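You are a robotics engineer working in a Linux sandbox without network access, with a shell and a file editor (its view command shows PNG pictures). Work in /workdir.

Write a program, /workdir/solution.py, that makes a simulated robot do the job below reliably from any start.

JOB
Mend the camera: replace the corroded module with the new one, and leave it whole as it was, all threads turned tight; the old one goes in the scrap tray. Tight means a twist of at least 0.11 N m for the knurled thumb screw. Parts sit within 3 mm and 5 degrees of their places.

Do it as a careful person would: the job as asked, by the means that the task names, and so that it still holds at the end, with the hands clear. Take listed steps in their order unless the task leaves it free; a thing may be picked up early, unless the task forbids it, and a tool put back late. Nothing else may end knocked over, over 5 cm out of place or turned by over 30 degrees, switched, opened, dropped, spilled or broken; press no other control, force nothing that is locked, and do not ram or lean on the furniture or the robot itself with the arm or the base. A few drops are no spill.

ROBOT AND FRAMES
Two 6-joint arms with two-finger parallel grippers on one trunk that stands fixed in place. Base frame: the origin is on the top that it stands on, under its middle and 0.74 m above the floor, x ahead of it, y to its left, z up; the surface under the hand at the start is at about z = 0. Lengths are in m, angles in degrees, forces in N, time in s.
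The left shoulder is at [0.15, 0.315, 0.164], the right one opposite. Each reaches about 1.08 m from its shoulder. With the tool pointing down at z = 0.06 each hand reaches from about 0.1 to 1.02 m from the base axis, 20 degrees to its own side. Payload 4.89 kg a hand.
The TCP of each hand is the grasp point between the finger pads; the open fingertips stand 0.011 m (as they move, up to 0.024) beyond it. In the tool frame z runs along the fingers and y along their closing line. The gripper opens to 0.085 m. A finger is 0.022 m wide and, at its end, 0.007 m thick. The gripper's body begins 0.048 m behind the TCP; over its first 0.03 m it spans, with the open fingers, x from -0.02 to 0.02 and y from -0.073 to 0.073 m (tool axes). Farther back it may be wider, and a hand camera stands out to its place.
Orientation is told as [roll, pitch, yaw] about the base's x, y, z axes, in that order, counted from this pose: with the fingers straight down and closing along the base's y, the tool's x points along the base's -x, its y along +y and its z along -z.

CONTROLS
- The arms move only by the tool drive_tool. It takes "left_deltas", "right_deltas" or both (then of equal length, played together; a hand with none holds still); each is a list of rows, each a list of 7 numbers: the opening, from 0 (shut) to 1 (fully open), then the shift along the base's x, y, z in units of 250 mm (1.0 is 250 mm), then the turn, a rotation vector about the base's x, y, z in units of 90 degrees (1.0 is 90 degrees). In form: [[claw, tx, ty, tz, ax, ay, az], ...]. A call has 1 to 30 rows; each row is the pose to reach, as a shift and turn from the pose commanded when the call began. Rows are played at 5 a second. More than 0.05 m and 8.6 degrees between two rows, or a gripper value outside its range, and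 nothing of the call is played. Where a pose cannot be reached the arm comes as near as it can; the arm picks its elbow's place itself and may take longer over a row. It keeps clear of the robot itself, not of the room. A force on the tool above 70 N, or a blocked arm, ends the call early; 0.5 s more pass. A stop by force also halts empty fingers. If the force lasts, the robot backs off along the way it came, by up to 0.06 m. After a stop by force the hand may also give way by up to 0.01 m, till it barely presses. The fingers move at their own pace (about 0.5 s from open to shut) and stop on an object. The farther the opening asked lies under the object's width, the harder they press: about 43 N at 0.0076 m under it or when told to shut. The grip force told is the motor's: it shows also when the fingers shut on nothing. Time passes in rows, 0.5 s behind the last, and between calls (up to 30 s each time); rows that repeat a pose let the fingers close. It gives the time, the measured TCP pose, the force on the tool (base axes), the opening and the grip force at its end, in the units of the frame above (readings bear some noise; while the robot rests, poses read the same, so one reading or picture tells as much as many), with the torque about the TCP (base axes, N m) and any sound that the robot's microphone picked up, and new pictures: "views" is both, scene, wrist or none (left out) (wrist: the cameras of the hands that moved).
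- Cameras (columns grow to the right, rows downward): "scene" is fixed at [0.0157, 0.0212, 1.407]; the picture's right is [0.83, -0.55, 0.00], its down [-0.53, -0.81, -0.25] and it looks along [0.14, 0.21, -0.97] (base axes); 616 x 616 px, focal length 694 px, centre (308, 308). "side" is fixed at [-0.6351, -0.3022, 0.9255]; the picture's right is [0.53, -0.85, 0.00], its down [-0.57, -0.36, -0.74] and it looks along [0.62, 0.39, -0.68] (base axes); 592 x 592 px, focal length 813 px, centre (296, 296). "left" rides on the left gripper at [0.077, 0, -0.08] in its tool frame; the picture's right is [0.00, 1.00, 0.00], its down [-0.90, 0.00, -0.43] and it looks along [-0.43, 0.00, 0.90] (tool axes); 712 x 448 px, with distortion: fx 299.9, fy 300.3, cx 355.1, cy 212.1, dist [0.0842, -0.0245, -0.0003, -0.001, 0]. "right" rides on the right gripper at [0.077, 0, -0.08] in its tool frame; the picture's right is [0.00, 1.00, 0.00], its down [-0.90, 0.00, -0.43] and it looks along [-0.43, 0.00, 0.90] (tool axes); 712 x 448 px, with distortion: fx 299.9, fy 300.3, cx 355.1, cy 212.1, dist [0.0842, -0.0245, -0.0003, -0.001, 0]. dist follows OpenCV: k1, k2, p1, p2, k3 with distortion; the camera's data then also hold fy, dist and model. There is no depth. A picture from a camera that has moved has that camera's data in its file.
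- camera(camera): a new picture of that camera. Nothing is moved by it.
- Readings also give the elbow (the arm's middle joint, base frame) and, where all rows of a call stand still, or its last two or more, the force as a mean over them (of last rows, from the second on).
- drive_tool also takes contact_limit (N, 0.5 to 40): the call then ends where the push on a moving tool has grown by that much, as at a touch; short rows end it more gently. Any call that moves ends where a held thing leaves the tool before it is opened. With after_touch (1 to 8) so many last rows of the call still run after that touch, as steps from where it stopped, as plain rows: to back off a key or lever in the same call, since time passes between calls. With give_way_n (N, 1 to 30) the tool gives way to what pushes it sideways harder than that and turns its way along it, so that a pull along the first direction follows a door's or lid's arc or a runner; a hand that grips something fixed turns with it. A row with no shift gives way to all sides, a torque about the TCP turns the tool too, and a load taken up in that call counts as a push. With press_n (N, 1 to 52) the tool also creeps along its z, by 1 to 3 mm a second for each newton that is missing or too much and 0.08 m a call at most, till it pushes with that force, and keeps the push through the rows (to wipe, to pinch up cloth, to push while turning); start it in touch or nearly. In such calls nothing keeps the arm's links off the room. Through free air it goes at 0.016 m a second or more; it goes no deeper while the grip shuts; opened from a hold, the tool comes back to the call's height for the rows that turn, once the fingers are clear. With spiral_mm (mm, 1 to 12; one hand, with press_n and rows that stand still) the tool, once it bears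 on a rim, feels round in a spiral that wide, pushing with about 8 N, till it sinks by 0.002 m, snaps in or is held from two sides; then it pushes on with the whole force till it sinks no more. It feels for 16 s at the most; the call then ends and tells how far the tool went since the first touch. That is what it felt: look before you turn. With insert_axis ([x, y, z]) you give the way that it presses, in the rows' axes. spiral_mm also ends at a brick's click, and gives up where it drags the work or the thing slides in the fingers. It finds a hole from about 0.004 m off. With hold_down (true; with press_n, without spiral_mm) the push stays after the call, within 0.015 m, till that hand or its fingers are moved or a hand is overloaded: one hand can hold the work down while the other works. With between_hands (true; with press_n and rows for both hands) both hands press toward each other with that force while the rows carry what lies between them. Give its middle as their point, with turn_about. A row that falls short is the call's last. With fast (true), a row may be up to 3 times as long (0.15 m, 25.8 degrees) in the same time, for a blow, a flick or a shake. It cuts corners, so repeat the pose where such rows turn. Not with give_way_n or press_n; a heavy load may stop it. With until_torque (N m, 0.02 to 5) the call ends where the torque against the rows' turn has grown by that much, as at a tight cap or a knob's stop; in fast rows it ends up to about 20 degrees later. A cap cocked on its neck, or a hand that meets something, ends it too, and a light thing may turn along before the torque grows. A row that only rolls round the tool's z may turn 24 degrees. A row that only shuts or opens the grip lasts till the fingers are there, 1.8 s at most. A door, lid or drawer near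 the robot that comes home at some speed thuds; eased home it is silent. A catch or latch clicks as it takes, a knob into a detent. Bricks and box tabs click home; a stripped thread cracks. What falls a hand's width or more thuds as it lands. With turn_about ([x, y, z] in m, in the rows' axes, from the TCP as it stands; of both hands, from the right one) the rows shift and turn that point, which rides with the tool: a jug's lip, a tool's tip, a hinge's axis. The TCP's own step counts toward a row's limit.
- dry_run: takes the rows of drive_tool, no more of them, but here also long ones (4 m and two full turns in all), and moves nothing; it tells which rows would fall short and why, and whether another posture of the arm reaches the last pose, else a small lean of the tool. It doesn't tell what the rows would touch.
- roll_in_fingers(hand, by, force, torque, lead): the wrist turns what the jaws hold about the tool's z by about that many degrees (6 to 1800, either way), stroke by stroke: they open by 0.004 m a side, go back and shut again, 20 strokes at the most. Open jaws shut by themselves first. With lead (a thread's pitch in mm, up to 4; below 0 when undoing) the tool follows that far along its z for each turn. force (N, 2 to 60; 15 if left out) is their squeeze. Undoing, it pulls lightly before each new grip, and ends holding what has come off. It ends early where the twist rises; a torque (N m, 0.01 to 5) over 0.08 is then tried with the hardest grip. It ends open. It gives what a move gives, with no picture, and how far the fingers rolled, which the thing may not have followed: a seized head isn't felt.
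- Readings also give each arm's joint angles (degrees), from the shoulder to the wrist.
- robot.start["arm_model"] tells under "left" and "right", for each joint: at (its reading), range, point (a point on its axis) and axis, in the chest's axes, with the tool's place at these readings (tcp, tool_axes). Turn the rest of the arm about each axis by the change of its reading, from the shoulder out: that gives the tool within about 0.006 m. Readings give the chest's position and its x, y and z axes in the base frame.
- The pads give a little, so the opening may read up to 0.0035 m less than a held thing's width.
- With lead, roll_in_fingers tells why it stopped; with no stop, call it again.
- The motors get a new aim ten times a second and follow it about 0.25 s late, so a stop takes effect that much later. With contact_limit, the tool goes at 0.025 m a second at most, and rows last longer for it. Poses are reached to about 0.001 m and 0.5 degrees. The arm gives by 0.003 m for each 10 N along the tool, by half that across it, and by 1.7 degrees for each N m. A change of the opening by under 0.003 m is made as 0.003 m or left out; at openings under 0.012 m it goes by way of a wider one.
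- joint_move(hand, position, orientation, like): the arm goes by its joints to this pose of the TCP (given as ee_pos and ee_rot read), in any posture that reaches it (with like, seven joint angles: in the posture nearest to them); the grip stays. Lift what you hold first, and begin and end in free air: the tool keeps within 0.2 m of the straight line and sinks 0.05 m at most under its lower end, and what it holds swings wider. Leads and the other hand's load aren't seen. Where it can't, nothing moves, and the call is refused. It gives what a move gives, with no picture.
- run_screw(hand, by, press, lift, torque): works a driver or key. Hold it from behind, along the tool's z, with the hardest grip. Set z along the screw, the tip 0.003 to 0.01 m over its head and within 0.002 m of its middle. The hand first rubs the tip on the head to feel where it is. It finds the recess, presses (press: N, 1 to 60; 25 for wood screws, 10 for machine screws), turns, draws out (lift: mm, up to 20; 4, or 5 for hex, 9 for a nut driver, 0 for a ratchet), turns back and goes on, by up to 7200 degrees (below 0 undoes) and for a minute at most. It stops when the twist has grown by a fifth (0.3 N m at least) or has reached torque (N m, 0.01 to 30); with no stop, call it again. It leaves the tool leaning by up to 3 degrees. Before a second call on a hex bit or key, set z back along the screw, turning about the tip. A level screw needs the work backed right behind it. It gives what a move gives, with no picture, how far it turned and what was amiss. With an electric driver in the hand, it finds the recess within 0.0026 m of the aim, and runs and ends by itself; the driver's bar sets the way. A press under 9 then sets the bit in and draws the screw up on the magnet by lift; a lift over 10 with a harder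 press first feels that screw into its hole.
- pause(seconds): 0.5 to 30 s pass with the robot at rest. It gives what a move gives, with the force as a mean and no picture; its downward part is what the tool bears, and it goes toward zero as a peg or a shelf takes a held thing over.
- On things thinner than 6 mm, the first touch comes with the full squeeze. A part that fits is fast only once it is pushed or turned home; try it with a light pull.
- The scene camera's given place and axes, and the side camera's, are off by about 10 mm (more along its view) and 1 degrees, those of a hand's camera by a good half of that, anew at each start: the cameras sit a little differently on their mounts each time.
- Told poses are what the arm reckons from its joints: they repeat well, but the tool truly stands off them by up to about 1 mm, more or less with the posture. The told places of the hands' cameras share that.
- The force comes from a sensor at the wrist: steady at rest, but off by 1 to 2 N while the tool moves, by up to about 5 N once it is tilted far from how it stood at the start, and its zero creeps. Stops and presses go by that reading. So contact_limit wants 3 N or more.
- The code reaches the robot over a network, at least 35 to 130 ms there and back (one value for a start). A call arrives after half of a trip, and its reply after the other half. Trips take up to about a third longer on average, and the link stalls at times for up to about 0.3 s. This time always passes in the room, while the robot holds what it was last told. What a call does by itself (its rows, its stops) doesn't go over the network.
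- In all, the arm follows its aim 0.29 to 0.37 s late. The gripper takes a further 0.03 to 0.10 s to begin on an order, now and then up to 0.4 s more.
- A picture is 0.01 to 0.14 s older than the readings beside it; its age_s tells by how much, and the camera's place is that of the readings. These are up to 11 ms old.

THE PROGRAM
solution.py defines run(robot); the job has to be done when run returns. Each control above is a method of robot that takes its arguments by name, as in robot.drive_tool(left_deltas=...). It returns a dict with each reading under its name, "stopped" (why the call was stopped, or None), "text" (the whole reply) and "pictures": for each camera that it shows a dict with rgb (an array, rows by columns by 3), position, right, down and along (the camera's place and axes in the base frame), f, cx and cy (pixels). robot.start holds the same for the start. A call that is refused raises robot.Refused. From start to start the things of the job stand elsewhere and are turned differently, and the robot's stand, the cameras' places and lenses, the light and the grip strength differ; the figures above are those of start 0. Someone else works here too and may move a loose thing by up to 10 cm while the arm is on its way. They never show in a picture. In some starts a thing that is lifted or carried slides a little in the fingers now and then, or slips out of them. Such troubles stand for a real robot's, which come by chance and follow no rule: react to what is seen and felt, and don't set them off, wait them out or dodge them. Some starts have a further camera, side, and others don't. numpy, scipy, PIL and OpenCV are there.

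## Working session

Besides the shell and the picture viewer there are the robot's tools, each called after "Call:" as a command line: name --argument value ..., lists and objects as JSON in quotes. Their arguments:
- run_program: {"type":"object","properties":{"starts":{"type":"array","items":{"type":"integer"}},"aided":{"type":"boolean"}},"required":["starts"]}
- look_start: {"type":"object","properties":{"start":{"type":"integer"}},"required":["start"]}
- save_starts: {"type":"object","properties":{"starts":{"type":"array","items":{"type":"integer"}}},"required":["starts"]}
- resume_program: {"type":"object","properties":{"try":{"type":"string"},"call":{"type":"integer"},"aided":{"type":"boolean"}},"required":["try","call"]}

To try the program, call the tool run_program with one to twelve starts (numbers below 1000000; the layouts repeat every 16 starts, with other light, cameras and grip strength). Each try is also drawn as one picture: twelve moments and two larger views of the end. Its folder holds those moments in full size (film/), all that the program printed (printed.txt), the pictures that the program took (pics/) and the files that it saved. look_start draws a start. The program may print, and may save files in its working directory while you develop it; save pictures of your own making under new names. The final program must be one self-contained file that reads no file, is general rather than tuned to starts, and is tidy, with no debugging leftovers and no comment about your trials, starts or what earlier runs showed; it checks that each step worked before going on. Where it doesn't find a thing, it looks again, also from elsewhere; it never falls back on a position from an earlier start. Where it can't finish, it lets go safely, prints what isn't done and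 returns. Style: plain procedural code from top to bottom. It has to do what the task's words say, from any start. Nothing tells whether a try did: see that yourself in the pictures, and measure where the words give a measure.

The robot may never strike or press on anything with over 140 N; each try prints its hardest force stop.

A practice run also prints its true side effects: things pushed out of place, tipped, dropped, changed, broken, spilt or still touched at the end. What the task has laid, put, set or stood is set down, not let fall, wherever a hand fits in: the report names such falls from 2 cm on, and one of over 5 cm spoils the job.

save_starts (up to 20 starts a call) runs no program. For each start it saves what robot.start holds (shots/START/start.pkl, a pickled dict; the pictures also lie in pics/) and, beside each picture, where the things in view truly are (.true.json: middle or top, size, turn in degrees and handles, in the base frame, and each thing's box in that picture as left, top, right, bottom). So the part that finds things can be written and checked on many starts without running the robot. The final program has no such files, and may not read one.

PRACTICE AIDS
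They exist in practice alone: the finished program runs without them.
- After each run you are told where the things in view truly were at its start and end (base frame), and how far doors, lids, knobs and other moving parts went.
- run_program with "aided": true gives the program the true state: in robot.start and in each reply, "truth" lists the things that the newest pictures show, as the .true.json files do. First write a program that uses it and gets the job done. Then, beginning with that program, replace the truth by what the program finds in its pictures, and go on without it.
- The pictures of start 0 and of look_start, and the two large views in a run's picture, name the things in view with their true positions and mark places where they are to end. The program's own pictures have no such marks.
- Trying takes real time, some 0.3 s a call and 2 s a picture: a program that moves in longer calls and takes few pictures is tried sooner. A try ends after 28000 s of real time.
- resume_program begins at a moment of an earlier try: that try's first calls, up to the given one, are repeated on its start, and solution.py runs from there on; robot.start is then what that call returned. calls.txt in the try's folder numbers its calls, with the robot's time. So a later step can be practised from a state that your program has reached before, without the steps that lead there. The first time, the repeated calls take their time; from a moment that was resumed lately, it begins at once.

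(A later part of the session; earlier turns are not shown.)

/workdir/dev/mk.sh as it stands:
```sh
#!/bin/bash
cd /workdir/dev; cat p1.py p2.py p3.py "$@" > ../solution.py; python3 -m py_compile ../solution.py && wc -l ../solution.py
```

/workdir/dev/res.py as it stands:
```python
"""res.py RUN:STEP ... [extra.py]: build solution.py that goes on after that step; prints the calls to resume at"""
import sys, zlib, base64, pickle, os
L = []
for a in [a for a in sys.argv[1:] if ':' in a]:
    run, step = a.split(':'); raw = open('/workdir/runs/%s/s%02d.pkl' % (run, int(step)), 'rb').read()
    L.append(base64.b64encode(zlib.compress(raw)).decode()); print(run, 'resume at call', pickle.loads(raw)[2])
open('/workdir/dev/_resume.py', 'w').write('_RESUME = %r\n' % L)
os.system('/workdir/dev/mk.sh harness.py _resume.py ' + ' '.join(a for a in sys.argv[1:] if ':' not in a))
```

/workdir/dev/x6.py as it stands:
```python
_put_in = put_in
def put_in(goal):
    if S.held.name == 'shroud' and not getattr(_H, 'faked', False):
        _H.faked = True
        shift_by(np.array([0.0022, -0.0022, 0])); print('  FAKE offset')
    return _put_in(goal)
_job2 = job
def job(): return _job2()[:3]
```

Call:
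resume_program --try "047_start163" --call 245 --aided true

```text
start 163: the program crashed; ended at 723 s after 110 calls; force stops 0; side effects: dc ring is still touched; picture: runs/052_start163/film.png
truly, at the start (base frame, m): infrared lamp ring middle [0.225, -0.27, 0.053], turned -45.0 degrees; lens shroud middle [0.225, -0.27, 0.046], turned -45.0 degrees; dome cover middle [0.225, -0.27, 0.062], turned -45.0 degrees; new module middle [0.185, -0.408, 0.015], turned -97.0 degrees; knurled thumb screw middle [0.181, -0.226, 0.043], turned -45.0 degrees; knurled thumb screw middle [0.269, -0.314, 0.043], turned -45.0 degrees; corroded module middle [0.225, -0.27, 0.045], turned -45.0 degrees; scrap top [0.518, -0.373, 0.004], turned -78.0 degrees; leaflet middle [0.327, -0.007, 0.133], turned -49.0 degrees; scrap tray middle [0.518, -0.373, 0.013], turned -78.0 degrees
truly, at the end (base frame, m): infrared lamp ring middle [0.225, -0.27, 0.087], turned -58.0 degrees; lens shroud middle [0.194, -0.089, 0.018], turned 15.0 degrees; dome cover middle [0.333, -0.548, 0.028], turned 0.0 degrees; new module middle [0.225, -0.27, 0.045], turned 133.0 degrees; knurled thumb screw middle [0.252, -0.149, 0.008], turned 45.0 degrees; knurled thumb screw middle [0.394, -0.269, 0.008], turned -135.0 degrees; corroded module middle [0.518, -0.373, 0.025], turned -15.0 degrees; scrap top [0.518, -0.373, 0.004], turned -78.0 degrees; leaflet middle [0.327, -0.007, 0.133], turned -49.0 degrees; scrap tray middle [0.518, -0.373, 0.013], turned -78.0 degrees
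Mishap: the shroud does not go into its place
Traceback (most recent call last):
  File "solution.py", line 2031, in run
    _run(_Proxy(robot))
    ~~~~^^^^^^^^^^^^^^^
  File "solution.py", line 1939, in run
    attempt(*steps[0][1:])
    ~~~~~~~^^^^^^^^^^^^^^^
  File "solution.py", line 2016, in attempt
    r = _attempt(action, *a); _H.step += 1; _H.step_drops = 0
  File "solution.py", line 1913, in attempt
    return action(*arguments)
  File "solution.py", line 1848, in fit_shroud
    bring('ring', 'seat')
    ~~~~~^^^^^^^^^^^^^^^^
  File "solution.py", line 1836, in bring
    shift_part(name, grip, goal, target)
    ~~~~~~~~~~^^^^^^^^^^^^^^^^^^^^^^^^^^
  File "solution.py", line 1788, in shift_part
    check_hold(view, target == 'seat' and name in ROUND)
    ~~~~~~~~~~^^^^^^^^^^^^^^^^^^^^^^^^^^^^^^^^^^^^^^^^^^
  File "solution.py", line 2006, in check_hold
    print('  HOLD', S.held.name, finely, 'traced' * S.held.traced, np.round(d[0] * 1000, 1), np.round(d[1], 1), 'was', _err(S.held.name, before).split(' truth')[0], 'now', _err(S.held.name, held_pose()), 'own yaw %.1f' % yaw_of(held_pose()))
                                         ~~~~~~~~~^~~~~~~~~~~~~~~
TypeError: can't multiply sequence by non-int of type 'numpy.bool'
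```

```bash
cd /workdir && sed -i "s/'traced' \* S.held.traced/'traced' * bool(S.held.traced)/" dev/harness.py; awk '/FAKE/{f=1} f' runs/052_start163/log.txt | sed -E 's/stopped in row ([0-9]+) \((left|right) hand\): the force on the tool changed.*/TOUCH r\1/' | grep -v "ease_in>shift_by>straight 2 " | cut -c1-150 | head -90; grep HOLD runs/052_start163/log.txt | cut -c1-200
```

```text
  FAKE offset
   c294 636 r lower>shift_by>straight 9 [0.2247, -0.2737, 0.0896] [0.1, 0.0, -135.2] F [0.2, -0.6, 1.0] Tz 0.01 w 0.0499 TOUCH r7
   c296 639 r ease_in>shift_by>straight 18 [0.225, -0.2737, 0.0896] [0.1, 0.0, -135.2] F [0.2, -0.4, 1.0] Tz 0.01 w 0.0499 TOUCH r3
  EASED 30.0
   c297 640 r work_in>shift_by>straight 2 [0.225, -0.2736, 0.093] [0.2, 0.0, -135.2] F [-0.4, -0.2, -0.9] Tz -0.01 w 0.0499 
   c298 641 r put_in>work_in>straight 2 [0.2256, -0.2744, 0.0927] [0.2, 0.0, -135.2] F [-0.4, -0.2, -0.7] Tz -0.01 w 0.0499 
   c299 642 r lower>shift_by>straight 22 [0.2259, -0.2739, 0.0902] [0.1, 0.0, -135.2] F [-1.2, -0.4, 0.2] Tz 0.0 w 0.0499 TOUCH r4
   c301 645 r ease_in>shift_by>straight 18 [0.226, -0.2737, 0.0901] [0.1, 0.0, -135.2] F [-0.8, -0.2, 0.7] Tz 0.0 w 0.0499 TOUCH r4
  EASED 30.5
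   c302 646 r work_in>shift_by>straight 2 [0.2257, -0.2737, 0.093] [0.2, 0.0, -135.2] F [-0.4, -0.2, -1.0] Tz 0.01 w 0.0499 
   c303 647 r put_in>work_in>straight 2 [0.225, -0.2731, 0.0929] [0.2, 0.0, -135.2] F [-0.3, -0.3, -0.4] Tz 0.01 w 0.0499 
   c304 650 r lower>shift_by>straight 22 [0.2254, -0.2731, 0.0801] [0.2, 0.0, -135.2] F [-0.3, 0.2, 1.2] Tz 0.0 w 0.0499 TOUCH r9
   c306 652 r ease_in>shift_by>straight 13 [0.2256, -0.273, 0.0801] [0.2, 0.0, -135.2] F [0.3, -0.6, 1.6] Tz 0.01 w 0.0499 TOUCH r4
  EASED 20.5
   c307 653 r work_in>shift_by>straight 2 [0.2253, -0.2729, 0.0833] [0.2, 0.0, -135.2] F [-0.5, -0.5, -0.4] Tz 0.01 w 0.0499 
   c308 654 r put_in>work_in>straight 2 [0.2266, -0.2733, 0.0829] [0.2, 0.0, -135.2] F [-1.1, -0.5, -0.9] Tz 0.01 w 0.0499 
   c309 656 r lower>shift_by>straight 17 [0.2267, -0.2732, 0.0801] [0.2, 0.0, -135.2] F [-0.3, -1.0, 0.1] Tz 0.02 w 0.0499 TOUCH r4
   c311 658 r ease_in>shift_by>straight 13 [0.2268, -0.2731, 0.0801] [0.2, 0.0, -135.2] F [-0.3, -1.1, 0.7] Tz 0.02 w 0.0499 TOUCH r3
  EASED 20.5
   c312 659 r work_in>shift_by>straight 2 [0.2267, -0.2731, 0.0831] [0.2, 0.0, -135.2] F [-0.4, -0.8, -0.3] Tz 0.01 w 0.0499 
   c313 660 r put_in>work_in>straight 2 [0.2259, -0.2724, 0.0831] [0.2, 0.0, -135.2] F [-0.1, -0.5, 0.3] Tz 0.01 w 0.0499 
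   c314 662 r lower>shift_by>straight 17 [0.2261, -0.2723, 0.08] [0.2, 0.0, -135.2] F [0.0, -0.7, 0.8] Tz 0.01 w 0.0499 TOUCH r4
   c316 664 r ease_in>shift_by>straight 13 [0.2262, -0.2722, 0.08] [0.2, 0.0, -135.2] F [0.1, -0.7, 1.2] Tz 0.0 w 0.0499 TOUCH r3
  EASED 20.4
   c317 665 r work_in>shift_by>straight 2 [0.226, -0.2723, 0.0832] [0.2, 0.0, -135.2] F [0.4, -0.5, 0.1] Tz 0.0 w 0.0499 
   c318 666 r put_in>work_in>straight 2 [0.2249, -0.2722, 0.0829] [0.2, 0.0, -135.2] F [-0.3, -0.7, -0.4] Tz 0.01 w 0.0499 
   c319 668 r lower>shift_by>straight 17 [0.2251, -0.2723, 0.0801] [0.2, 0.0, -135.2] F [-0.3, -0.9, 0.1] Tz 0.02 w 0.0499 TOUCH r4
   c321 670 r ease_in>shift_by>straight 13 [0.2252, -0.2722, 0.0801] [0.2, 0.0, -135.2] F [0.1, -1.1, 0.7] Tz 0.01 w 0.0499 TOUCH r3
  EASED 20.5
   c322 671 r work_in>shift_by>straight 2 [0.2249, -0.272, 0.0829] [0.2, 0.0, -135.2] F [-0.9, -0.7, -0.7] Tz 0.01 w 0.0499 
   c323 672 r put_in>work_in>straight 2 [0.2244, -0.2729, 0.0829] [0.2, 0.0, -135.2] F [-0.9, -0.4, -0.9] Tz 0.0 w 0.0499 
   c324 674 r lower>shift_by>straight 17 [0.2244, -0.2726, 0.0798] [0.2, 0.0, -135.2] F [-0.5, -0.7, 0.4] Tz 0.0 w 0.0499 TOUCH r4
   c326 676 r ease_in>shift_by>straight 13 [0.2245, -0.2725, 0.0793] [0.1, 0.1, -135.3] F [-0.1, 0.0, 0.9] Tz -0.01 w 0.0499 TOUCH r4
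  EASED 19.8
   c327 677 r work_in>shift_by>straight 2 [0.2243, -0.2726, 0.0824] [0.2, 0.0, -135.2] F [-0.7, -0.2, -0.3] Tz 0.0 w 0.0499 
   c328 678 r put_in>work_in>straight 2 [0.2247, -0.2737, 0.0823] [0.1, 0.1, -135.2] F [-0.1, 1.1, 0.1] Tz 0.01 w 0.0499 
   c329 680 r lower>shift_by>straight 17 [0.2246, -0.2737, 0.0795] [0.2, 0.0, -135.2] F [-0.7, 0.0, -0.2] Tz 0.02 w 0.0499 TOUCH r4
   c331 682 r ease_in>shift_by>straight 13 [0.225, -0.2734, 0.0793] [0.1, 0.0, -135.2] F [-0.9, 0.5, 0.9] Tz 0.01 w 0.0499 TOUCH r3
  EASED 19.7
   c332 684 r work_in>shift_by>straight 2 [0.225, -0.2742, 0.082] [0.1, 0.0, -135.2] F [-1.0, 1.2, -1.1] Tz 0.01 w 0.0499 
   c333 685 r put_in>work_in>straight 2 [0.2263, -0.2741, 0.082] [0.1, 0.0, -135.2] F [-1.1, 0.3, -1.4] Tz 0.0 w 0.0499 
   c334 686 r lower>shift_by>straight 17 [0.2265, -0.2741, 0.0813] [0.2, 0.0, -135.2] F [-0.7, -0.3, -1.1] Tz 0.02 w 0.0499 TOUCH r3
   c336 688 r ease_in>shift_by>straight 14 [0.226, -0.2736, 0.08] [0.2, 0.0, -135.2] F [-0.7, -0.4, 0.0] Tz 0.02 w 0.0499 TOUCH r4
   c338 691 r ease_in>shift_by>straight 13 [0.2261, -0.2735, 0.08] [0.1, 0.0, -135.2] F [-0.4, -0.8, 0.7] Tz 0.01 w 0.0499 TOUCH r4
  EASED 20.4
Mishap: the shroud does not go into its place
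   c339 692 r recover>shift_by>straight 3 [0.2263, -0.2743, 0.1134] [0.2, -0.1, -135.2] F [-0.8, -1.4, -1.2] Tz 0.0 w 0.0499 
  c340 pic v042 right ['attempt', 'recover']
  HOLD shroud False  [0. 0. 0.] [0. 0. 0.] was err [1.3 0.6 0.8] now err [1.3 0.6 0.8] truth [0.227, -0.273, 0.099] yaw -45.0 tilt 0 own yaw -45.0
   c341 696 r recover>carry_to>go 11 [0.1936, -0.0903, 0.1137] [-0.1, -0.1, -75.3] F [-0.5, -0.9, -0.1] Tz 0.01 w 0.0499 
   c342 700 r lower>shift_by>straight 14 [0.1941, -0.0901, 0.0495] [-0.1, -0.1, -75.3] F [-0.3, -0.4, -0.7] Tz 0.03 w 0.0499 
   c343 702 r lower>shift_by>straight 14 [0.1941, -0.0899, 0.0321] [-0.1, -0.1, -75.3] F [-0.5, -0.9, 0.3] Tz 0.03 w 0.0499 TOUCH r11
   c344 704 r set_down>let_go>set_fingers 3 [0.1941, -0.0899, 0.032] [-0.1, -0.1, -75.3] F [-0.5, -1.1, -0.3] Tz 0.03 w 0.058 
   c345 706 r set_down>draw_back>straight 5 [0.1939, -0.0903, 0.0925] [-0.1, -0.1, -75.3] F [-1.0, -0.6, -1.3] Tz 0.0 w 0.058 
   c346 707 r attempt>recover>set_fingers 3 [0.1939, -0.0903, 0.0925] [-0.1, -0.1, -75.3] F [-1.1, -0.7, -1.2] Tz 0.0 w 0.0661 
   c347 709 r recover>shift_by>straight 4 [0.1935, -0.0904, 0.1499] [-0.1, -0.1, -75.3] F [-0.7, -1.2, -1.0] Tz 0.0 w 0.0661 
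  PLAN ('ring', 'seat') right lean 0 w 0.038 seat board xy [ 0.  0. 48.] 0.1s
   c348 712 r fit_shroud>bring>go 11 [0.2245, -0.2696, 0.133] [0.0, 0.4, -135.0] F [-0.6, -0.9, -0.6] Tz 0.02 w 0.0487 
   c349 713 r shift_part>pick>straight 3 [0.2248, -0.2696, 0.0952] [0.1, -0.1, -134.9] F [-0.7, -1.1, -0.1] Tz 0.03 w 0.0487 
   c350 716 r shift_part>pick>straight 9 [0.2253, -0.2701, 0.073] [0.0, -0.1, -134.9] F [0.2, -0.9, -0.4] Tz 0.02 w 0.0487 
   c351 718 r shift_part>pick>set_fingers 3 [0.2253, -0.27, 0.0731] [0.0, -0.1, -134.9] F [0.2, -0.7, -0.4] Tz 0.02 w 0.0368 
   c352 721 r pick>shift_by>straight 10 [0.2252, -0.2699, 0.0892] [0.0, -0.1, -134.9] F [-0.9, -0.8, -0.6] Tz 0.0 w 0.0368 
   c353 722 r shift_part>pick>straight 2 [0.225, -0.27, 0.1071] [0.0, -0.1, -134.9] F [-0.8, -0.5, -0.7] Tz 0.0 w 0.0368 
   c354 723 r shift_part>carry_to>go 2 [0.225, -0.27, 0.1071] [0.0, -0.1, -134.9] F [-0.9, -0.4, -0.8] Tz 0.0 w 0.0368 
  c355 pic v043 right ['bring', 'shift_part']
  HOLD ring True  [-1.2  1.2 -0.1] [-0.1 -0.1 -0. ] was err [ 0.5 -1.4  0.1] now err [-0.7 -0.2 -0. ] truth [0.224, -0.268, 0.087] yaw -45.0 tilt 0 own yaw -44.9
  HOLD shroud True  [1.9 1.9 0.5] [ 0. -0.  0.] was err [-1.1 -1.2 -0.6] now err [ 0.8  0.7 -0.1] truth [0.226, -0.269, 0.1] yaw -45.0 tilt 0 own yaw -44.7
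  HOLD shroud False  [0. 0. 0.] [0. 0. 0.] was err [1.3 0.6 0.8] now err [1.3 0.6 0.8] truth [0.227, -0.273, 0.099] yaw -45.0 tilt 0 own yaw -45.0
```

```bash
cd /workdir && sed -i 's/\[0.0022, -0.0022, 0\]/[0.0012, -0.0014, 0]/' dev/x6.py && python3 dev/res.py 047_start163:10 047_start170:10 x6.py
```

```text
2040 ../solution.py
047_start163 resume at call 245
047_start170 resume at call 247
```

Call:
resume_program --try "047_start163" --call 245 --aided true

```text
start 163: the program ran to its end; ended at 817 s after 152 calls; force stops 0; side effects: none; picture: runs/053_start163/film.png
truly, at the start (base frame, m): infrared lamp ring middle [0.225, -0.27, 0.053], turned -45.0 degrees; lens shroud middle [0.225, -0.27, 0.046], turned -45.0 degrees; dome cover middle [0.225, -0.27, 0.062], turned -45.0 degrees; new module middle [0.185, -0.408, 0.015], turned -97.0 degrees; knurled thumb screw middle [0.181, -0.226, 0.043], turned -45.0 degrees; knurled thumb screw middle [0.269, -0.314, 0.043], turned -45.0 degrees; corroded module middle [0.225, -0.27, 0.045], turned -45.0 degrees; scrap top [0.518, -0.373, 0.004], turned -78.0 degrees; leaflet middle [0.327, -0.007, 0.133], turned -49.0 degrees; scrap tray middle [0.518, -0.373, 0.013], turned -78.0 degrees
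truly, at the end (base frame, m): infrared lamp ring middle [0.224, -0.27, 0.053], turned -53.0 degrees; lens shroud middle [0.224, -0.27, 0.046], turned -45.0 degrees; dome cover middle [0.224, -0.27, 0.062], turned -45.0 degrees; new module middle [0.225, -0.27, 0.045], turned 134.0 degrees; knurled thumb screw middle [0.252, -0.149, 0.008], turned 45.0 degrees; knurled thumb screw middle [0.394, -0.269, 0.008], turned -135.0 degrees; corroded module middle [0.518, -0.373, 0.025], turned -15.0 degrees; scrap top [0.518, -0.373, 0.004], turned -78.0 degrees; leaflet middle [0.327, -0.007, 0.133], turned -49.0 degrees; scrap tray middle [0.518, -0.373, 0.013], turned -78.0 degrees
The camera is mended.
```

```bash
cd /workdir && grep -v "^   c\|pic v" runs/053_start163/log.txt | cut -c1-200; grep -A1 "put_in>" runs/053_start163/log.txt | grep "shift_part>put_in \|bring>shift_part>put_in" | cut -c1-160
```

```text
  FIT ring like 0.99 [ 1.347e+02 -6.820e+01  1.000e-01] z([0. 0. 1.]) y0.1 moved [ 1.1 -0.1  0. ] [0. 0. 0.] err [ 0.7 -0.2  0.1] truth [0.134, -0.068, 0.005] yaw 0.0 tilt 0
  PLAN ('ring', 'seat') right lean 0 w 0.038 seat board xy [ 0.  0. 48.] 0.2s
  FIT ring like 1.00 [ 1.349e+02 -6.850e+01  1.000e-01] z([0. 0. 1.]) y0.1 moved [ 0.2 -0.3  0. ] [0. 0. 0.] err [ 0.9 -0.5  0.1] truth [0.134, -0.068, 0.005] yaw 0.0 tilt 0
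  HOLD ring True  [-0.9  0.9 -0.3] [-0.2 -0.2 -0. ] was err [ 0.4 -0.7 -0.3] now err [-0.5  0.3 -0.6] truth [0.224, -0.269, 0.087] yaw -45.0 tilt 0 own yaw -44.8
  EASED -0.0
  FIT ring like 1.00 [ 226.5 -270.8   48. ] z([0. 0. 1.]) y-44.9 moved [ 1.8 -0.9  0. ] [0. 0. 0.] err [ 1.5 -0.8  0. ] truth [0.225, -0.27, 0.053] yaw -45.0 tilt 0
  STEP 11 call 263
Done: fit the ring
  FIT shroud like 0.91 [ 1.947e+02 -8.790e+01  1.000e-01] z([0. 0. 1.]) y45.1 moved [ 1. -0.  0.] [0. 0. 0.] err [ 0.7 -0.9  0.1] truth [0.194, -0.087, 0.018] yaw 45.0 tilt 0
  PLAN ('shroud', 'seat') right lean 0 w 0.05 seat board xy [ 0.  0. 28.] 0.2s
  FIT shroud like 0.94 [ 1.95e+02 -8.83e+01  1.00e-01] z([0. 0. 1.]) y45.1 moved [ 0.3 -0.5  0. ] [0. 0. 0.] err [ 1.  -1.3  0.1] truth [0.194, -0.087, 0.018] yaw 45.0 tilt 0
  HOLD shroud True  [ 2.2  2.2 -0.1] [-0.  0.  0.] was err [-1.4 -1.   0.5] now err [0.9 1.2 0.4] truth [0.226, -0.269, 0.1] yaw -45.0 tilt 0 own yaw -44.7
  FAKE offset
  EASED 19.2
  EASED 19.2
  EASED 18.7
  EASED 18.7
  EASED 18.9
  EASED 19.4
  EASED 19.1
  EASED 19.7
  EASED 20.2
  EASED 19.2
  EASED 0.4
  FIT shroud like 0.86 [ 225.3 -270.6   28. ] z([0. 0. 1.]) y-44.9 moved [ 0.6 -0.7  0. ] [0. 0. 0.] err [ 0.3 -0.6  0. ] truth [0.225, -0.27, 0.046] yaw -45.0 tilt 0
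  PLAN ('shroud', 'table') right lean 0 w 0.05 table board xy [-151.  107.    0.] 0.2s
  HOLD shroud False traced [0. 0. 0.] [0. 0. 0.] was err [-0.4  0.5  0.5] now err [-0.4  0.5  0.5] truth [0.194, -0.088, 0.1] yaw 0.0 tilt 0 own yaw -0.0
  FIT shroud like 0.94 [ 1.944e+02 -8.880e+01  1.000e-01] z([0. 0. 1.]) y0.1 moved [ 0.8 -1.1  0. ] [0. 0. 0.] err [ 0.4 -0.8  0.1] truth [0.194, -0.088, 0.018] yaw 0.0 tilt 0
  PLAN ('ring', 'seat') right lean 0 w 0.038 seat board xy [ 0.  0. 48.] 0.1s
  HOLD ring True traced [0. 0. 0.] [0. 0. 0.] was err [0.7 0.  0. ] now err [0.7 0.  0. ] truth [0.224, -0.27, 0.087] yaw -52.0 tilt 1 own yaw -44.9
  EASED 0.0
  FIT ring like 1.00 [ 224.2 -271.2   48. ] z([0. 0. 1.]) y-44.9 moved [-0.5 -1.3  0. ] [0. 0. 0.] err [ 0.2 -1.2  0. ] truth [0.224, -0.27, 0.053] yaw -53.0 tilt 1
  FIT shroud like 0.92 [ 1.943e+02 -8.860e+01  1.000e-01] z([0. 0. 1.]) y0.1 moved [ 0.7 -0.9  0. ] [0. 0. 0.] err [ 0.3 -0.6  0.1] truth [0.194, -0.088, 0.018] yaw 0.0 tilt 0
  PLAN ('shroud', 'seat') right lean 0 w 0.05 seat board xy [ 0.  0. 28.] 0.2s
  FIT shroud like 0.94 [ 1.942e+02 -8.870e+01  1.000e-01] z([0. 0. 1.]) y0.1 moved [ 0.6 -1.   0. ] [0. 0. 0.] err [ 0.2 -0.7  0.1] truth [0.194, -0.088, 0.018] yaw 0.0 tilt 0
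  HOLD shroud True traced [0. 0. 0.] [0. 0. 0.] was err [-0.4  0.6 -0.1] now err [-0.4  0.6 -0.1] truth [0.225, -0.271, 0.1] yaw -46.0 tilt 0 own yaw -45.0
  EASED 0.2
  FIT shroud like 0.86 [ 224.9 -270.9   28. ] z([0. 0. 1.]) y-44.9 moved [ 0.2 -0.9  0. ] [0. 0. 0.] err [-0.1 -0.9  0. ] truth [0.225, -0.27, 0.046] yaw -45.0 tilt 0
  STEP 12 call 375
Done: fit the shroud
  FIT cover like 1.00 [ 333.9 -547.8    0. ] z([0. 0. 1.]) y0.2 moved [ 0.6 -0.   0. ] [0.  0.  0.1] err [ 0.9  0.2 -0.5] truth [0.333, -0.548, 0.028] yaw 0.0 tilt 0
  PLAN ('cover', 'seat') right lean 0 w 0.058 seat board xy [ 0.  0. 34.] 0.3s
  FIT cover like 0.99 [ 333.8 -548.     0. ] z([0. 0. 1.]) y0.3 moved [-0.1 -0.2  0. ] [0.  0.  0.1] err [ 0.8 -0.  -0.5] truth [0.333, -0.548, 0.028] yaw 0.0 tilt 0
  HOLD cover True  [1.1 0.  0. ] [ 0.  -0.1 -0.1] was err [0.6 0.4 0.4] now err [1.7 0.4 0.4] truth [0.333, -0.548, 0.109] yaw 0.0 tilt 0 own yaw 0.2
  HOLD cover False  [0. 0. 0.] [0. 0. 0.] was err [ 0.8 -1.4  0.3] now err [ 0.8 -1.4  0.3] truth [0.224, -0.269, 0.109] yaw -45.0 tilt 0 own yaw -45.1
  EASED 0.0
  PRESSED -0.1
  FIT cover like 0.98 [ 224.8 -269.9   34. ] z([0. 0. 1.]) y-44.9 moved [0.2 0.1 0. ] [ 0.  0. -0.] err [ 0.8  0.1 -0.5] truth [0.224, -0.27, 0.062] yaw -45.0 tilt 0
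  STEP 13 call 397
Done: fit the cover
The camera is mended.
```

```bash
cd /workdir && for k in 1 2 3; do cp dev/p$k.py bak/p${k}_054.py; done; dev/mk.sh harness.py
```

```text
2031 ../solution.py
```

Call:
run_program --starts '[176,177,178,179,180,181,182,183,188,189,190,191]' --aided true

```text
start 176: the program ran to its end; ended at 885 s after 409 calls; force stops 0; side effects: none; picture: runs/054_start176/film.png
truly, at the start (base frame, m): infrared lamp ring middle [0.154, 0.199, 0.053], turned -135.0 degrees; lens shroud middle [0.154, 0.199, 0.046], turned -135.0 degrees; dome cover middle [0.154, 0.199, 0.062], turned -135.0 degrees; new module middle [0.107, 0.282, 0.015], turned -72.0 degrees; knurled thumb screw middle [0.198, 0.243, 0.043], turned -135.0 degrees; knurled thumb screw middle [0.11, 0.156, 0.043], turned -135.0 degrees; corroded module middle [0.154, 0.199, 0.045], turned -135.0 degrees; scrap top [0.06, -0.107, 0.004], turned -136.0 degrees; leaflet middle [0.41, -0.006, 0.133], turned -128.0 degrees
truly, at the end (base frame, m): infrared lamp ring middle [0.154, 0.199, 0.053], turned -135.0 degrees; lens shroud middle [0.154, 0.199, 0.046], turned -135.0 degrees; dome cover middle [0.154, 0.2, 0.062], turned -135.0 degrees; new module middle [0.154, 0.2, 0.045], turned -135.0 degrees; knurled thumb screw middle [0.198, 0.243, 0.043], turned -3.0 degrees; knurled thumb screw middle [0.11, 0.156, 0.043], turned 78.0 degrees; corroded module middle [0.06, -0.108, 0.025], turned -75.0 degrees; scrap top [0.06, -0.107, 0.004], turned -136.0 degrees; scrap tray middle [0.06, -0.107, 0.013], turned -136.0 degrees; leaflet middle [0.41, -0.006, 0.133], turned -128.0 degrees
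The right thumb screw is tightened to 0.21 N m.
The left thumb screw is tightened to 0.17 N m.
The camera is mended.

start 177: the program ran to its end; ended at 957 s after 429 calls; force stops 0; side effects: none; picture: runs/054_start177/film.png
truly, at the start (base frame, m): infrared lamp ring middle [0.225, -0.27, 0.053], turned -45.0 degrees; lens shroud middle [0.225, -0.27, 0.046], turned -45.0 degrees; dome cover middle [0.225, -0.27, 0.062], turned -45.0 degrees; new module middle [0.35, -0.369, 0.015], turned 146.0 degrees; knurled thumb screw middle [0.181, -0.226, 0.043], turned -45.0 degrees; knurled thumb screw middle [0.269, -0.314, 0.043], turned -45.0 degrees; corroded module middle [0.225, -0.27, 0.045], turned -45.0 degrees; scrap top [0.53, -0.409, 0.004], turned -83.0 degrees; leaflet middle [0.457, -0.058, 0.133], turned -44.0 degrees
truly, at the end (base frame, m): infrared lamp ring middle [0.224, -0.27, 0.053], turned -45.0 degrees; lens shroud middle [0.225, -0.27, 0.046], turned -45.0 degrees; dome cover middle [0.225, -0.27, 0.062], turned -45.0 degrees; new module middle [0.225, -0.27, 0.045], turned 135.0 degrees; knurled thumb screw middle [0.181, -0.226, 0.043], turned 73.0 degrees; knurled thumb screw middle [0.269, -0.314, 0.043], turned 89.0 degrees; corroded module middle [0.529, -0.409, 0.025], turned -75.0 degrees; scrap top [0.53, -0.409, 0.004], turned -83.0 degrees; scrap tray middle [0.53, -0.409, 0.013], turned -83.0 degrees; leaflet middle [0.457, -0.058, 0.133], turned -44.0 degrees
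The right thumb screw is tightened to 0.20 N m.
The left thumb screw is tightened to 0.17 N m.
The camera is mended.

start 178: the program ran to its end; ended at 1111 s after 507 calls; force stops 0; side effects: none; picture: runs/054_start178/film.png
truly, at the start (base frame, m): infrared lamp ring middle [0.118, 0.2, 0.053], turned -90.0 degrees; lens shroud middle [0.118, 0.2, 0.046], turned -90.0 degrees; dome cover middle [0.118, 0.2, 0.062], turned -90.0 degrees; new module middle [-0.049, 0.156, 0.015], turned -163.0 degrees; knurled thumb screw middle [0.118, 0.262, 0.043], turned -90.0 degrees; knurled thumb screw middle [0.118, 0.138, 0.043], turned -90.0 degrees; corroded module middle [0.118, 0.2, 0.045], turned -90.0 degrees; scrap top [0.221, -0.018, 0.004], turned -16.0 degrees; leaflet middle [0.353, 0.314, 0.133], turned -70.0 degrees
truly, at the end (base frame, m): infrared lamp ring middle [0.118, 0.199, 0.053], turned -90.0 degrees; lens shroud middle [0.118, 0.2, 0.046], turned -90.0 degrees; dome cover middle [0.118, 0.2, 0.062], turned -90.0 degrees; new module middle [0.118, 0.2, 0.045], turned -90.0 degrees; knurled thumb screw middle [0.118, 0.262, 0.043], turned 22.0 degrees; knurled thumb screw middle [0.118, 0.138, 0.043], turned 44.0 degrees; corroded module middle [0.222, -0.016, 0.025], turned -150.0 degrees; scrap top [0.221, -0.018, 0.004], turned -16.0 degrees; scrap tray middle [0.221, -0.018, 0.013], turned -16.0 degrees; leaflet middle [0.353, 0.314, 0.133], turned -70.0 degrees
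Mishap: the plug of the new module is not home
The right thumb screw is tightened to 0.17 N m.
The left thumb screw is tightened to 0.17 N m.
The camera is mended.

start 179: the program ran to its end; ended at 962 s after 440 calls; force stops 0; side effects: none; picture: runs/054_start179/film.png
truly, at the start (base frame, m): infrared lamp ring middle [0.225, -0.27, 0.053], turned -45.0 degrees; lens shroud middle [0.225, -0.27, 0.046], turned -45.0 degrees; dome cover middle [0.225, -0.27, 0.062], turned -45.0 degrees; new module middle [0.185, -0.408, 0.015], turned -97.0 degrees; knurled thumb screw middle [0.181, -0.226, 0.043], turned -45.0 degrees; knurled thumb screw middle [0.269, -0.314, 0.043], turned -45.0 degrees; corroded module middle [0.225, -0.27, 0.045], turned -45.0 degrees; scrap top [0.518, -0.373, 0.004], turned -78.0 degrees; leaflet middle [0.327, -0.007, 0.133], turned -49.0 degrees; scrap tray middle [0.518, -0.373, 0.013], turned -78.0 degrees
truly, at the end (base frame, m): infrared lamp ring middle [0.225, -0.27, 0.053], turned -45.0 degrees; lens shroud middle [0.224, -0.27, 0.046], turned -50.0 degrees; dome cover middle [0.225, -0.27, 0.062], turned -45.0 degrees; new module middle [0.225, -0.27, 0.045], turned -45.0 degrees; knurled thumb screw middle [0.181, -0.226, 0.043], turned 102.0 degrees; knurled thumb screw middle [0.269, -0.314, 0.043], turned 94.0 degrees; corroded module middle [0.519, -0.372, 0.025], turned -15.0 degrees; scrap top [0.518, -0.373, 0.004], turned -78.0 degrees; scrap tray middle [0.518, -0.373, 0.013], turned -78.0 degrees; leaflet middle [0.327, -0.007, 0.133], turned -49.0 degrees
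The right thumb screw is tightened to 0.18 N m.
The left thumb screw is tightened to 0.17 N m.
The camera is mended.

start 180: the program ran to its end; ended at 887 s after 398 calls; force stops 0; side effects: none; picture: runs/054_start180/film.png
truly, at the start (base frame, m): infrared lamp ring middle [0.225, -0.27, 0.053], turned -45.0 degrees; lens shroud middle [0.225, -0.27, 0.046], turned -45.0 degrees; dome cover middle [0.225, -0.27, 0.062], turned -45.0 degrees; new module middle [0.356, -0.221, 0.015], turned 115.0 degrees; knurled thumb screw middle [0.181, -0.226, 0.043], turned -45.0 degrees; knurled thumb screw middle [0.269, -0.314, 0.043], turned -45.0 degrees; corroded module middle [0.225, -0.27, 0.045], turned -45.0 degrees; scrap top [0.462, -0.394, 0.004], turned -26.0 degrees; leaflet middle [0.469, -0.037, 0.133], turned -50.0 degrees
truly, at the end (base frame, m): infrared lamp ring middle [0.225, -0.27, 0.053], turned -45.0 degrees; lens shroud middle [0.225, -0.27, 0.046], turned -45.0 degrees; dome cover middle [0.225, -0.27, 0.062], turned -45.0 degrees; new module middle [0.225, -0.27, 0.045], turned -45.0 degrees; knurled thumb screw middle [0.181, -0.226, 0.043], turned 87.0 degrees; knurled thumb screw middle [0.269, -0.314, 0.043], turned 92.0 degrees; corroded module middle [0.462, -0.395, 0.025], turned -45.0 degrees; scrap top [0.463, -0.394, 0.004], turned -26.0 degrees; scrap tray middle [0.463, -0.394, 0.013], turned -26.0 degrees; leaflet middle [0.469, -0.037, 0.133], turned -50.0 degrees
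The right thumb screw is tightened to 0.17 N m.
The left thumb screw is tightened to 0.17 N m.
The camera is mended.

start 181: the program ran to its end; ended at 937 s after 430 calls; force stops 0; side effects: none; picture: runs/054_start181/film.png
truly, at the start (base frame, m): infrared lamp ring middle [0.26, -0.305, 0.053], turned -45.0 degrees; lens shroud middle [0.26, -0.305, 0.046], turned -45.0 degrees; dome cover middle [0.26, -0.305, 0.062], turned -45.0 degrees; new module middle [0.151, -0.5, 0.015], turned -62.0 degrees; knurled thumb screw middle [0.216, -0.262, 0.043], turned -45.0 degrees; knurled thumb screw middle [0.304, -0.349, 0.043], turned -45.0 degrees; corroded module middle [0.26, -0.305, 0.045], turned -45.0 degrees; scrap top [0.506, -0.405, 0.004], turned -111.0 degrees; leaflet middle [0.468, -0.042, 0.133], turned -44.0 degrees; scrap tray middle [0.506, -0.405, 0.013], turned -111.0 degrees
truly, at the end (base frame, m): infrared lamp ring middle [0.26, -0.305, 0.053], turned -59.0 degrees; lens shroud middle [0.26, -0.305, 0.046], turned -45.0 degrees; dome cover middle [0.26, -0.305, 0.062], turned -45.0 degrees; new module middle [0.26, -0.306, 0.045], turned 135.0 degrees; knurled thumb screw middle [0.216, -0.262, 0.043], turned 55.0 degrees; knurled thumb screw middle [0.304, -0.349, 0.043], turned 89.0 degrees; corroded module middle [0.507, -0.406, 0.025], turned -67.0 degrees; scrap top [0.507, -0.406, 0.004], turned -111.0 degrees; scrap tray middle [0.507, -0.406, 0.013], turned -111.0 degrees; leaflet middle [0.468, -0.042, 0.133], turned -44.0 degrees
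Mishap: the old module slipped out of the fingers
The right thumb screw is tightened to 0.21 N m.
The left thumb screw is tightened to 0.21 N m.
The camera is mended.

start 182: the program ran to its end; ended at 973 s after 438 calls; force stops 0; side effects: none; picture: runs/054_start182/film.png
truly, at the start (base frame, m): infrared lamp ring middle [0.26, -0.306, 0.053], turned -45.0 degrees; lens shroud middle [0.26, -0.306, 0.046], turned -45.0 degrees; dome cover middle [0.26, -0.306, 0.062], turned -45.0 degrees; new module middle [0.248, -0.494, 0.015], turned -58.0 degrees; knurled thumb screw middle [0.216, -0.262, 0.043], turned -45.0 degrees; knurled thumb screw middle [0.304, -0.349, 0.043], turned -45.0 degrees; corroded module middle [0.26, -0.306, 0.045], turned -45.0 degrees; scrap top [0.571, -0.441, 0.004], turned -77.0 degrees; leaflet middle [0.35, 0.017, 0.133], turned -45.0 degrees
truly, at the end (base frame, m): infrared lamp ring middle [0.261, -0.306, 0.053], turned -45.0 degrees; lens shroud middle [0.261, -0.305, 0.046], turned -45.0 degrees; dome cover middle [0.26, -0.305, 0.062], turned -45.0 degrees; new module middle [0.26, -0.306, 0.045], turned 135.0 degrees; knurled thumb screw middle [0.216, -0.262, 0.043], turned 143.0 degrees; knurled thumb screw middle [0.304, -0.349, 0.043], turned 89.0 degrees; corroded module middle [0.573, -0.441, 0.025], turned -75.0 degrees; scrap top [0.571, -0.441, 0.004], turned -77.0 degrees; scrap tray middle [0.571, -0.441, 0.013], turned -77.0 degrees; leaflet middle [0.35, 0.017, 0.133], turned -45.0 degrees
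The right thumb screw is tightened to 0.17 N m.
The left thumb screw is tightened to 0.20 N m.
The camera is mended.

start 183: the program ran to its end; ended at 977 s after 425 calls; force stops 0; side effects: none; picture: runs/054_start183/film.png
truly, at the start (base frame, m): infrared lamp ring middle [0.225, -0.27, 0.053], turned -45.0 degrees; lens shroud middle [0.225, -0.27, 0.046], turned -45.0 degrees; dome cover middle [0.225, -0.27, 0.062], turned -45.0 degrees; new module middle [0.176, -0.393, 0.015], turned -48.0 degrees; knurled thumb screw middle [0.181, -0.226, 0.043], turned -45.0 degrees; knurled thumb screw middle [0.269, -0.314, 0.043], turned -45.0 degrees; corroded module middle [0.225, -0.27, 0.045], turned -45.0 degrees; scrap top [0.45, -0.314, 0.004], turned -51.0 degrees; leaflet middle [0.518, -0.085, 0.133], turned -48.0 degrees; scrap tray middle [0.45, -0.314, 0.013], turned -51.0 degrees
truly, at the end (base frame, m): infrared lamp ring middle [0.225, -0.27, 0.053], turned -45.0 degrees; lens shroud middle [0.225, -0.27, 0.046], turned -44.0 degrees; dome cover middle [0.225, -0.27, 0.062], turned -45.0 degrees; new module middle [0.225, -0.27, 0.045], turned 135.0 degrees; knurled thumb screw middle [0.181, -0.226, 0.043], turned 69.0 degrees; knurled thumb screw middle [0.269, -0.314, 0.043], turned 98.0 degrees; corroded module middle [0.449, -0.314, 0.025], turned -15.0 degrees; scrap top [0.45, -0.314, 0.004], turned -51.0 degrees; scrap tray middle [0.45, -0.314, 0.013], turned -51.0 degrees; leaflet middle [0.518, -0.085, 0.133], turned -48.0 degrees
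The right thumb screw is tightened to 0.18 N m.
The left thumb screw is tightened to 0.17 N m.
The camera is mended.

start 188: the program ran to its end; ended at 962 s after 429 calls; force stops 0; side effects: none; picture: runs/054_start188/film.png
truly, at the start (base frame, m): infrared lamp ring middle [0.225, 0.27, 0.053], turned -135.0 degrees; lens shroud middle [0.225, 0.27, 0.046], turned -135.0 degrees; dome cover middle [0.225, 0.27, 0.062], turned -135.0 degrees; new module middle [0.224, 0.431, 0.015], turned 75.0 degrees; knurled thumb screw middle [0.269, 0.314, 0.043], turned -135.0 degrees; knurled thumb screw middle [0.181, 0.226, 0.043], turned -135.0 degrees; corroded module middle [0.225, 0.27, 0.045], turned -135.0 degrees; scrap top [0.142, 0.04, 0.004], turned -36.0 degrees; leaflet middle [0.536, 0.088, 0.133], turned -129.0 degrees; scrap tray middle [0.142, 0.04, 0.013], turned -36.0 degrees
truly, at the end (base frame, m): infrared lamp ring middle [0.225, 0.27, 0.053], turned -135.0 degrees; lens shroud middle [0.225, 0.27, 0.046], turned -135.0 degrees; dome cover middle [0.225, 0.271, 0.062], turned -135.0 degrees; new module middle [0.225, 0.27, 0.045], turned -135.0 degrees; knurled thumb screw middle [0.269, 0.314, 0.043], turned -1.0 degrees; knurled thumb screw middle [0.181, 0.226, 0.043], turned 23.0 degrees; corroded module middle [0.141, 0.039, 0.025], turned -135.0 degrees; scrap top [0.142, 0.04, 0.004], turned -36.0 degrees; scrap tray middle [0.142, 0.04, 0.013], turned -36.0 degrees; leaflet middle [0.536, 0.088, 0.133], turned -129.0 degrees
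Mishap: the fingers came down on something at the new module
The right thumb screw is tightened to 0.17 N m.
The left thumb screw is tightened to 0.17 N m.
The camera is mended.

start 189: the program ran to its end; ended at 1111 s after 485 calls; force stops 0; side effects: none; picture: runs/054_start189/film.png
truly, at the start (base frame, m): infrared lamp ring middle [0.225, 0.27, 0.053], turned -135.0 degrees; lens shroud middle [0.225, 0.27, 0.046], turned -135.0 degrees; dome cover middle [0.225, 0.27, 0.062], turned -135.0 degrees; new module middle [0.026, 0.268, 0.015], turned -101.0 degrees; knurled thumb screw middle [0.269, 0.314, 0.043], turned -135.0 degrees; knurled thumb screw middle [0.181, 0.226, 0.043], turned -135.0 degrees; corroded module middle [0.225, 0.27, 0.045], turned -135.0 degrees; scrap top [0.128, 0.077, 0.004], turned -142.0 degrees; leaflet middle [0.439, 0.095, 0.133], turned -127.0 degrees
truly, at the end (base frame, m): infrared lamp ring middle [0.225, 0.271, 0.053], turned -135.0 degrees; lens shroud middle [0.225, 0.27, 0.046], turned -135.0 degrees; dome cover middle [0.225, 0.27, 0.062], turned -135.0 degrees; new module middle [0.225, 0.27, 0.045], turned -135.0 degrees; knurled thumb screw middle [0.269, 0.314, 0.043], turned -31.0 degrees; knurled thumb screw middle [0.181, 0.226, 0.043], turned -40.0 degrees; corroded module middle [0.128, 0.077, 0.025], turned 165.0 degrees; scrap top [0.128, 0.077, 0.004], turned -142.0 degrees; scrap tray middle [0.128, 0.077, 0.013], turned -142.0 degrees; leaflet middle [0.439, 0.095, 0.133], turned -127.0 degrees
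The right thumb screw is tightened to 0.19 N m.
The left thumb screw is tightened to 0.18 N m.
The camera is mended.

start 190: the program ran to its end; ended at 880 s after 405 calls; force stops 0; side effects: none; picture: runs/054_start190/film.png
truly, at the start (base frame, m): infrared lamp ring middle [0.19, -0.235, 0.053], turned -45.0 degrees; lens shroud middle [0.19, -0.235, 0.046], turned -45.0 degrees; dome cover middle [0.19, -0.235, 0.062], turned -45.0 degrees; new module middle [0.259, -0.35, 0.017], turned 115.0 degrees; knurled thumb screw middle [0.146, -0.191, 0.043], turned -45.0 degrees; knurled thumb screw middle [0.233, -0.279, 0.043], turned -45.0 degrees; corroded module middle [0.19, -0.235, 0.045], turned -45.0 degrees; scrap top [0.401, -0.342, 0.004], turned -44.0 degrees; leaflet middle [0.405, 0.018, 0.133], turned -51.0 degrees; scrap tray middle [0.401, -0.342, 0.013], turned -44.0 degrees
truly, at the end (base frame, m): infrared lamp ring middle [0.19, -0.234, 0.053], turned -45.0 degrees; lens shroud middle [0.19, -0.235, 0.046], turned -44.0 degrees; dome cover middle [0.189, -0.235, 0.062], turned -45.0 degrees; new module middle [0.19, -0.235, 0.045], turned -45.0 degrees; knurled thumb screw middle [0.146, -0.191, 0.043], turned 78.0 degrees; knurled thumb screw middle [0.233, -0.279, 0.043], turned 82.0 degrees; corroded module middle [0.403, -0.342, 0.025], turned -105.0 degrees; scrap top [0.401, -0.342, 0.004], turned -44.0 degrees; scrap tray middle [0.401, -0.342, 0.013], turned -44.0 degrees; leaflet middle [0.405, 0.018, 0.133], turned -51.0 degrees
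The right thumb screw is tightened to 0.18 N m.
The left thumb screw is tightened to 0.22 N m.
The camera is mended.

start 191: the program ran to its end; ended at 1175 s after 515 calls; force stops 0; side effects: none; picture: runs/054_start191/film.png
truly, at the start (base frame, m): infrared lamp ring middle [0.032, -0.15, 0.053], turned 90.0 degrees; lens shroud middle [0.032, -0.15, 0.046], turned 90.0 degrees; dome cover middle [0.032, -0.15, 0.062], turned 90.0 degrees; new module middle [-0.063, 0.101, 0.015], turned 125.0 degrees; knurled thumb screw middle [0.032, -0.212, 0.043], turned 90.0 degrees; knurled thumb screw middle [0.032, -0.088, 0.043], turned 90.0 degrees; corroded module middle [0.032, -0.15, 0.045], turned 90.0 degrees; scrap top [0.206, -0.02, 0.004], turned 63.0 degrees; scrap tray middle [0.206, -0.02, 0.013], turned 63.0 degrees
truly, at the end (base frame, m): infrared lamp ring middle [0.032, -0.15, 0.053], turned 90.0 degrees; lens shroud middle [0.032, -0.15, 0.046], turned 90.0 degrees; dome cover middle [0.032, -0.15, 0.062], turned 90.0 degrees; new module middle [0.032, -0.15, 0.045], turned -90.0 degrees; knurled thumb screw middle [0.032, -0.212, 0.043], turned -165.0 degrees; knurled thumb screw middle [0.032, -0.088, 0.043], turned -69.0 degrees; corroded module middle [0.207, -0.02, 0.025], turned 60.0 degrees; scrap top [0.206, -0.02, 0.004], turned 63.0 degrees; scrap tray middle [0.206, -0.02, 0.013], turned 63.0 degrees
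Looking again: there is no clear way for the right arm
Mishap: the left arm was held up on its way
Looking again: the right arm was held up on its way
Mishap: the left arm was held up on its way
Mishap: the cover slipped out of the fingers
The right thumb screw is tightened to 0.16 N m.
The left thumb screw is tightened to 0.18 N m.
The camera is mended.
```

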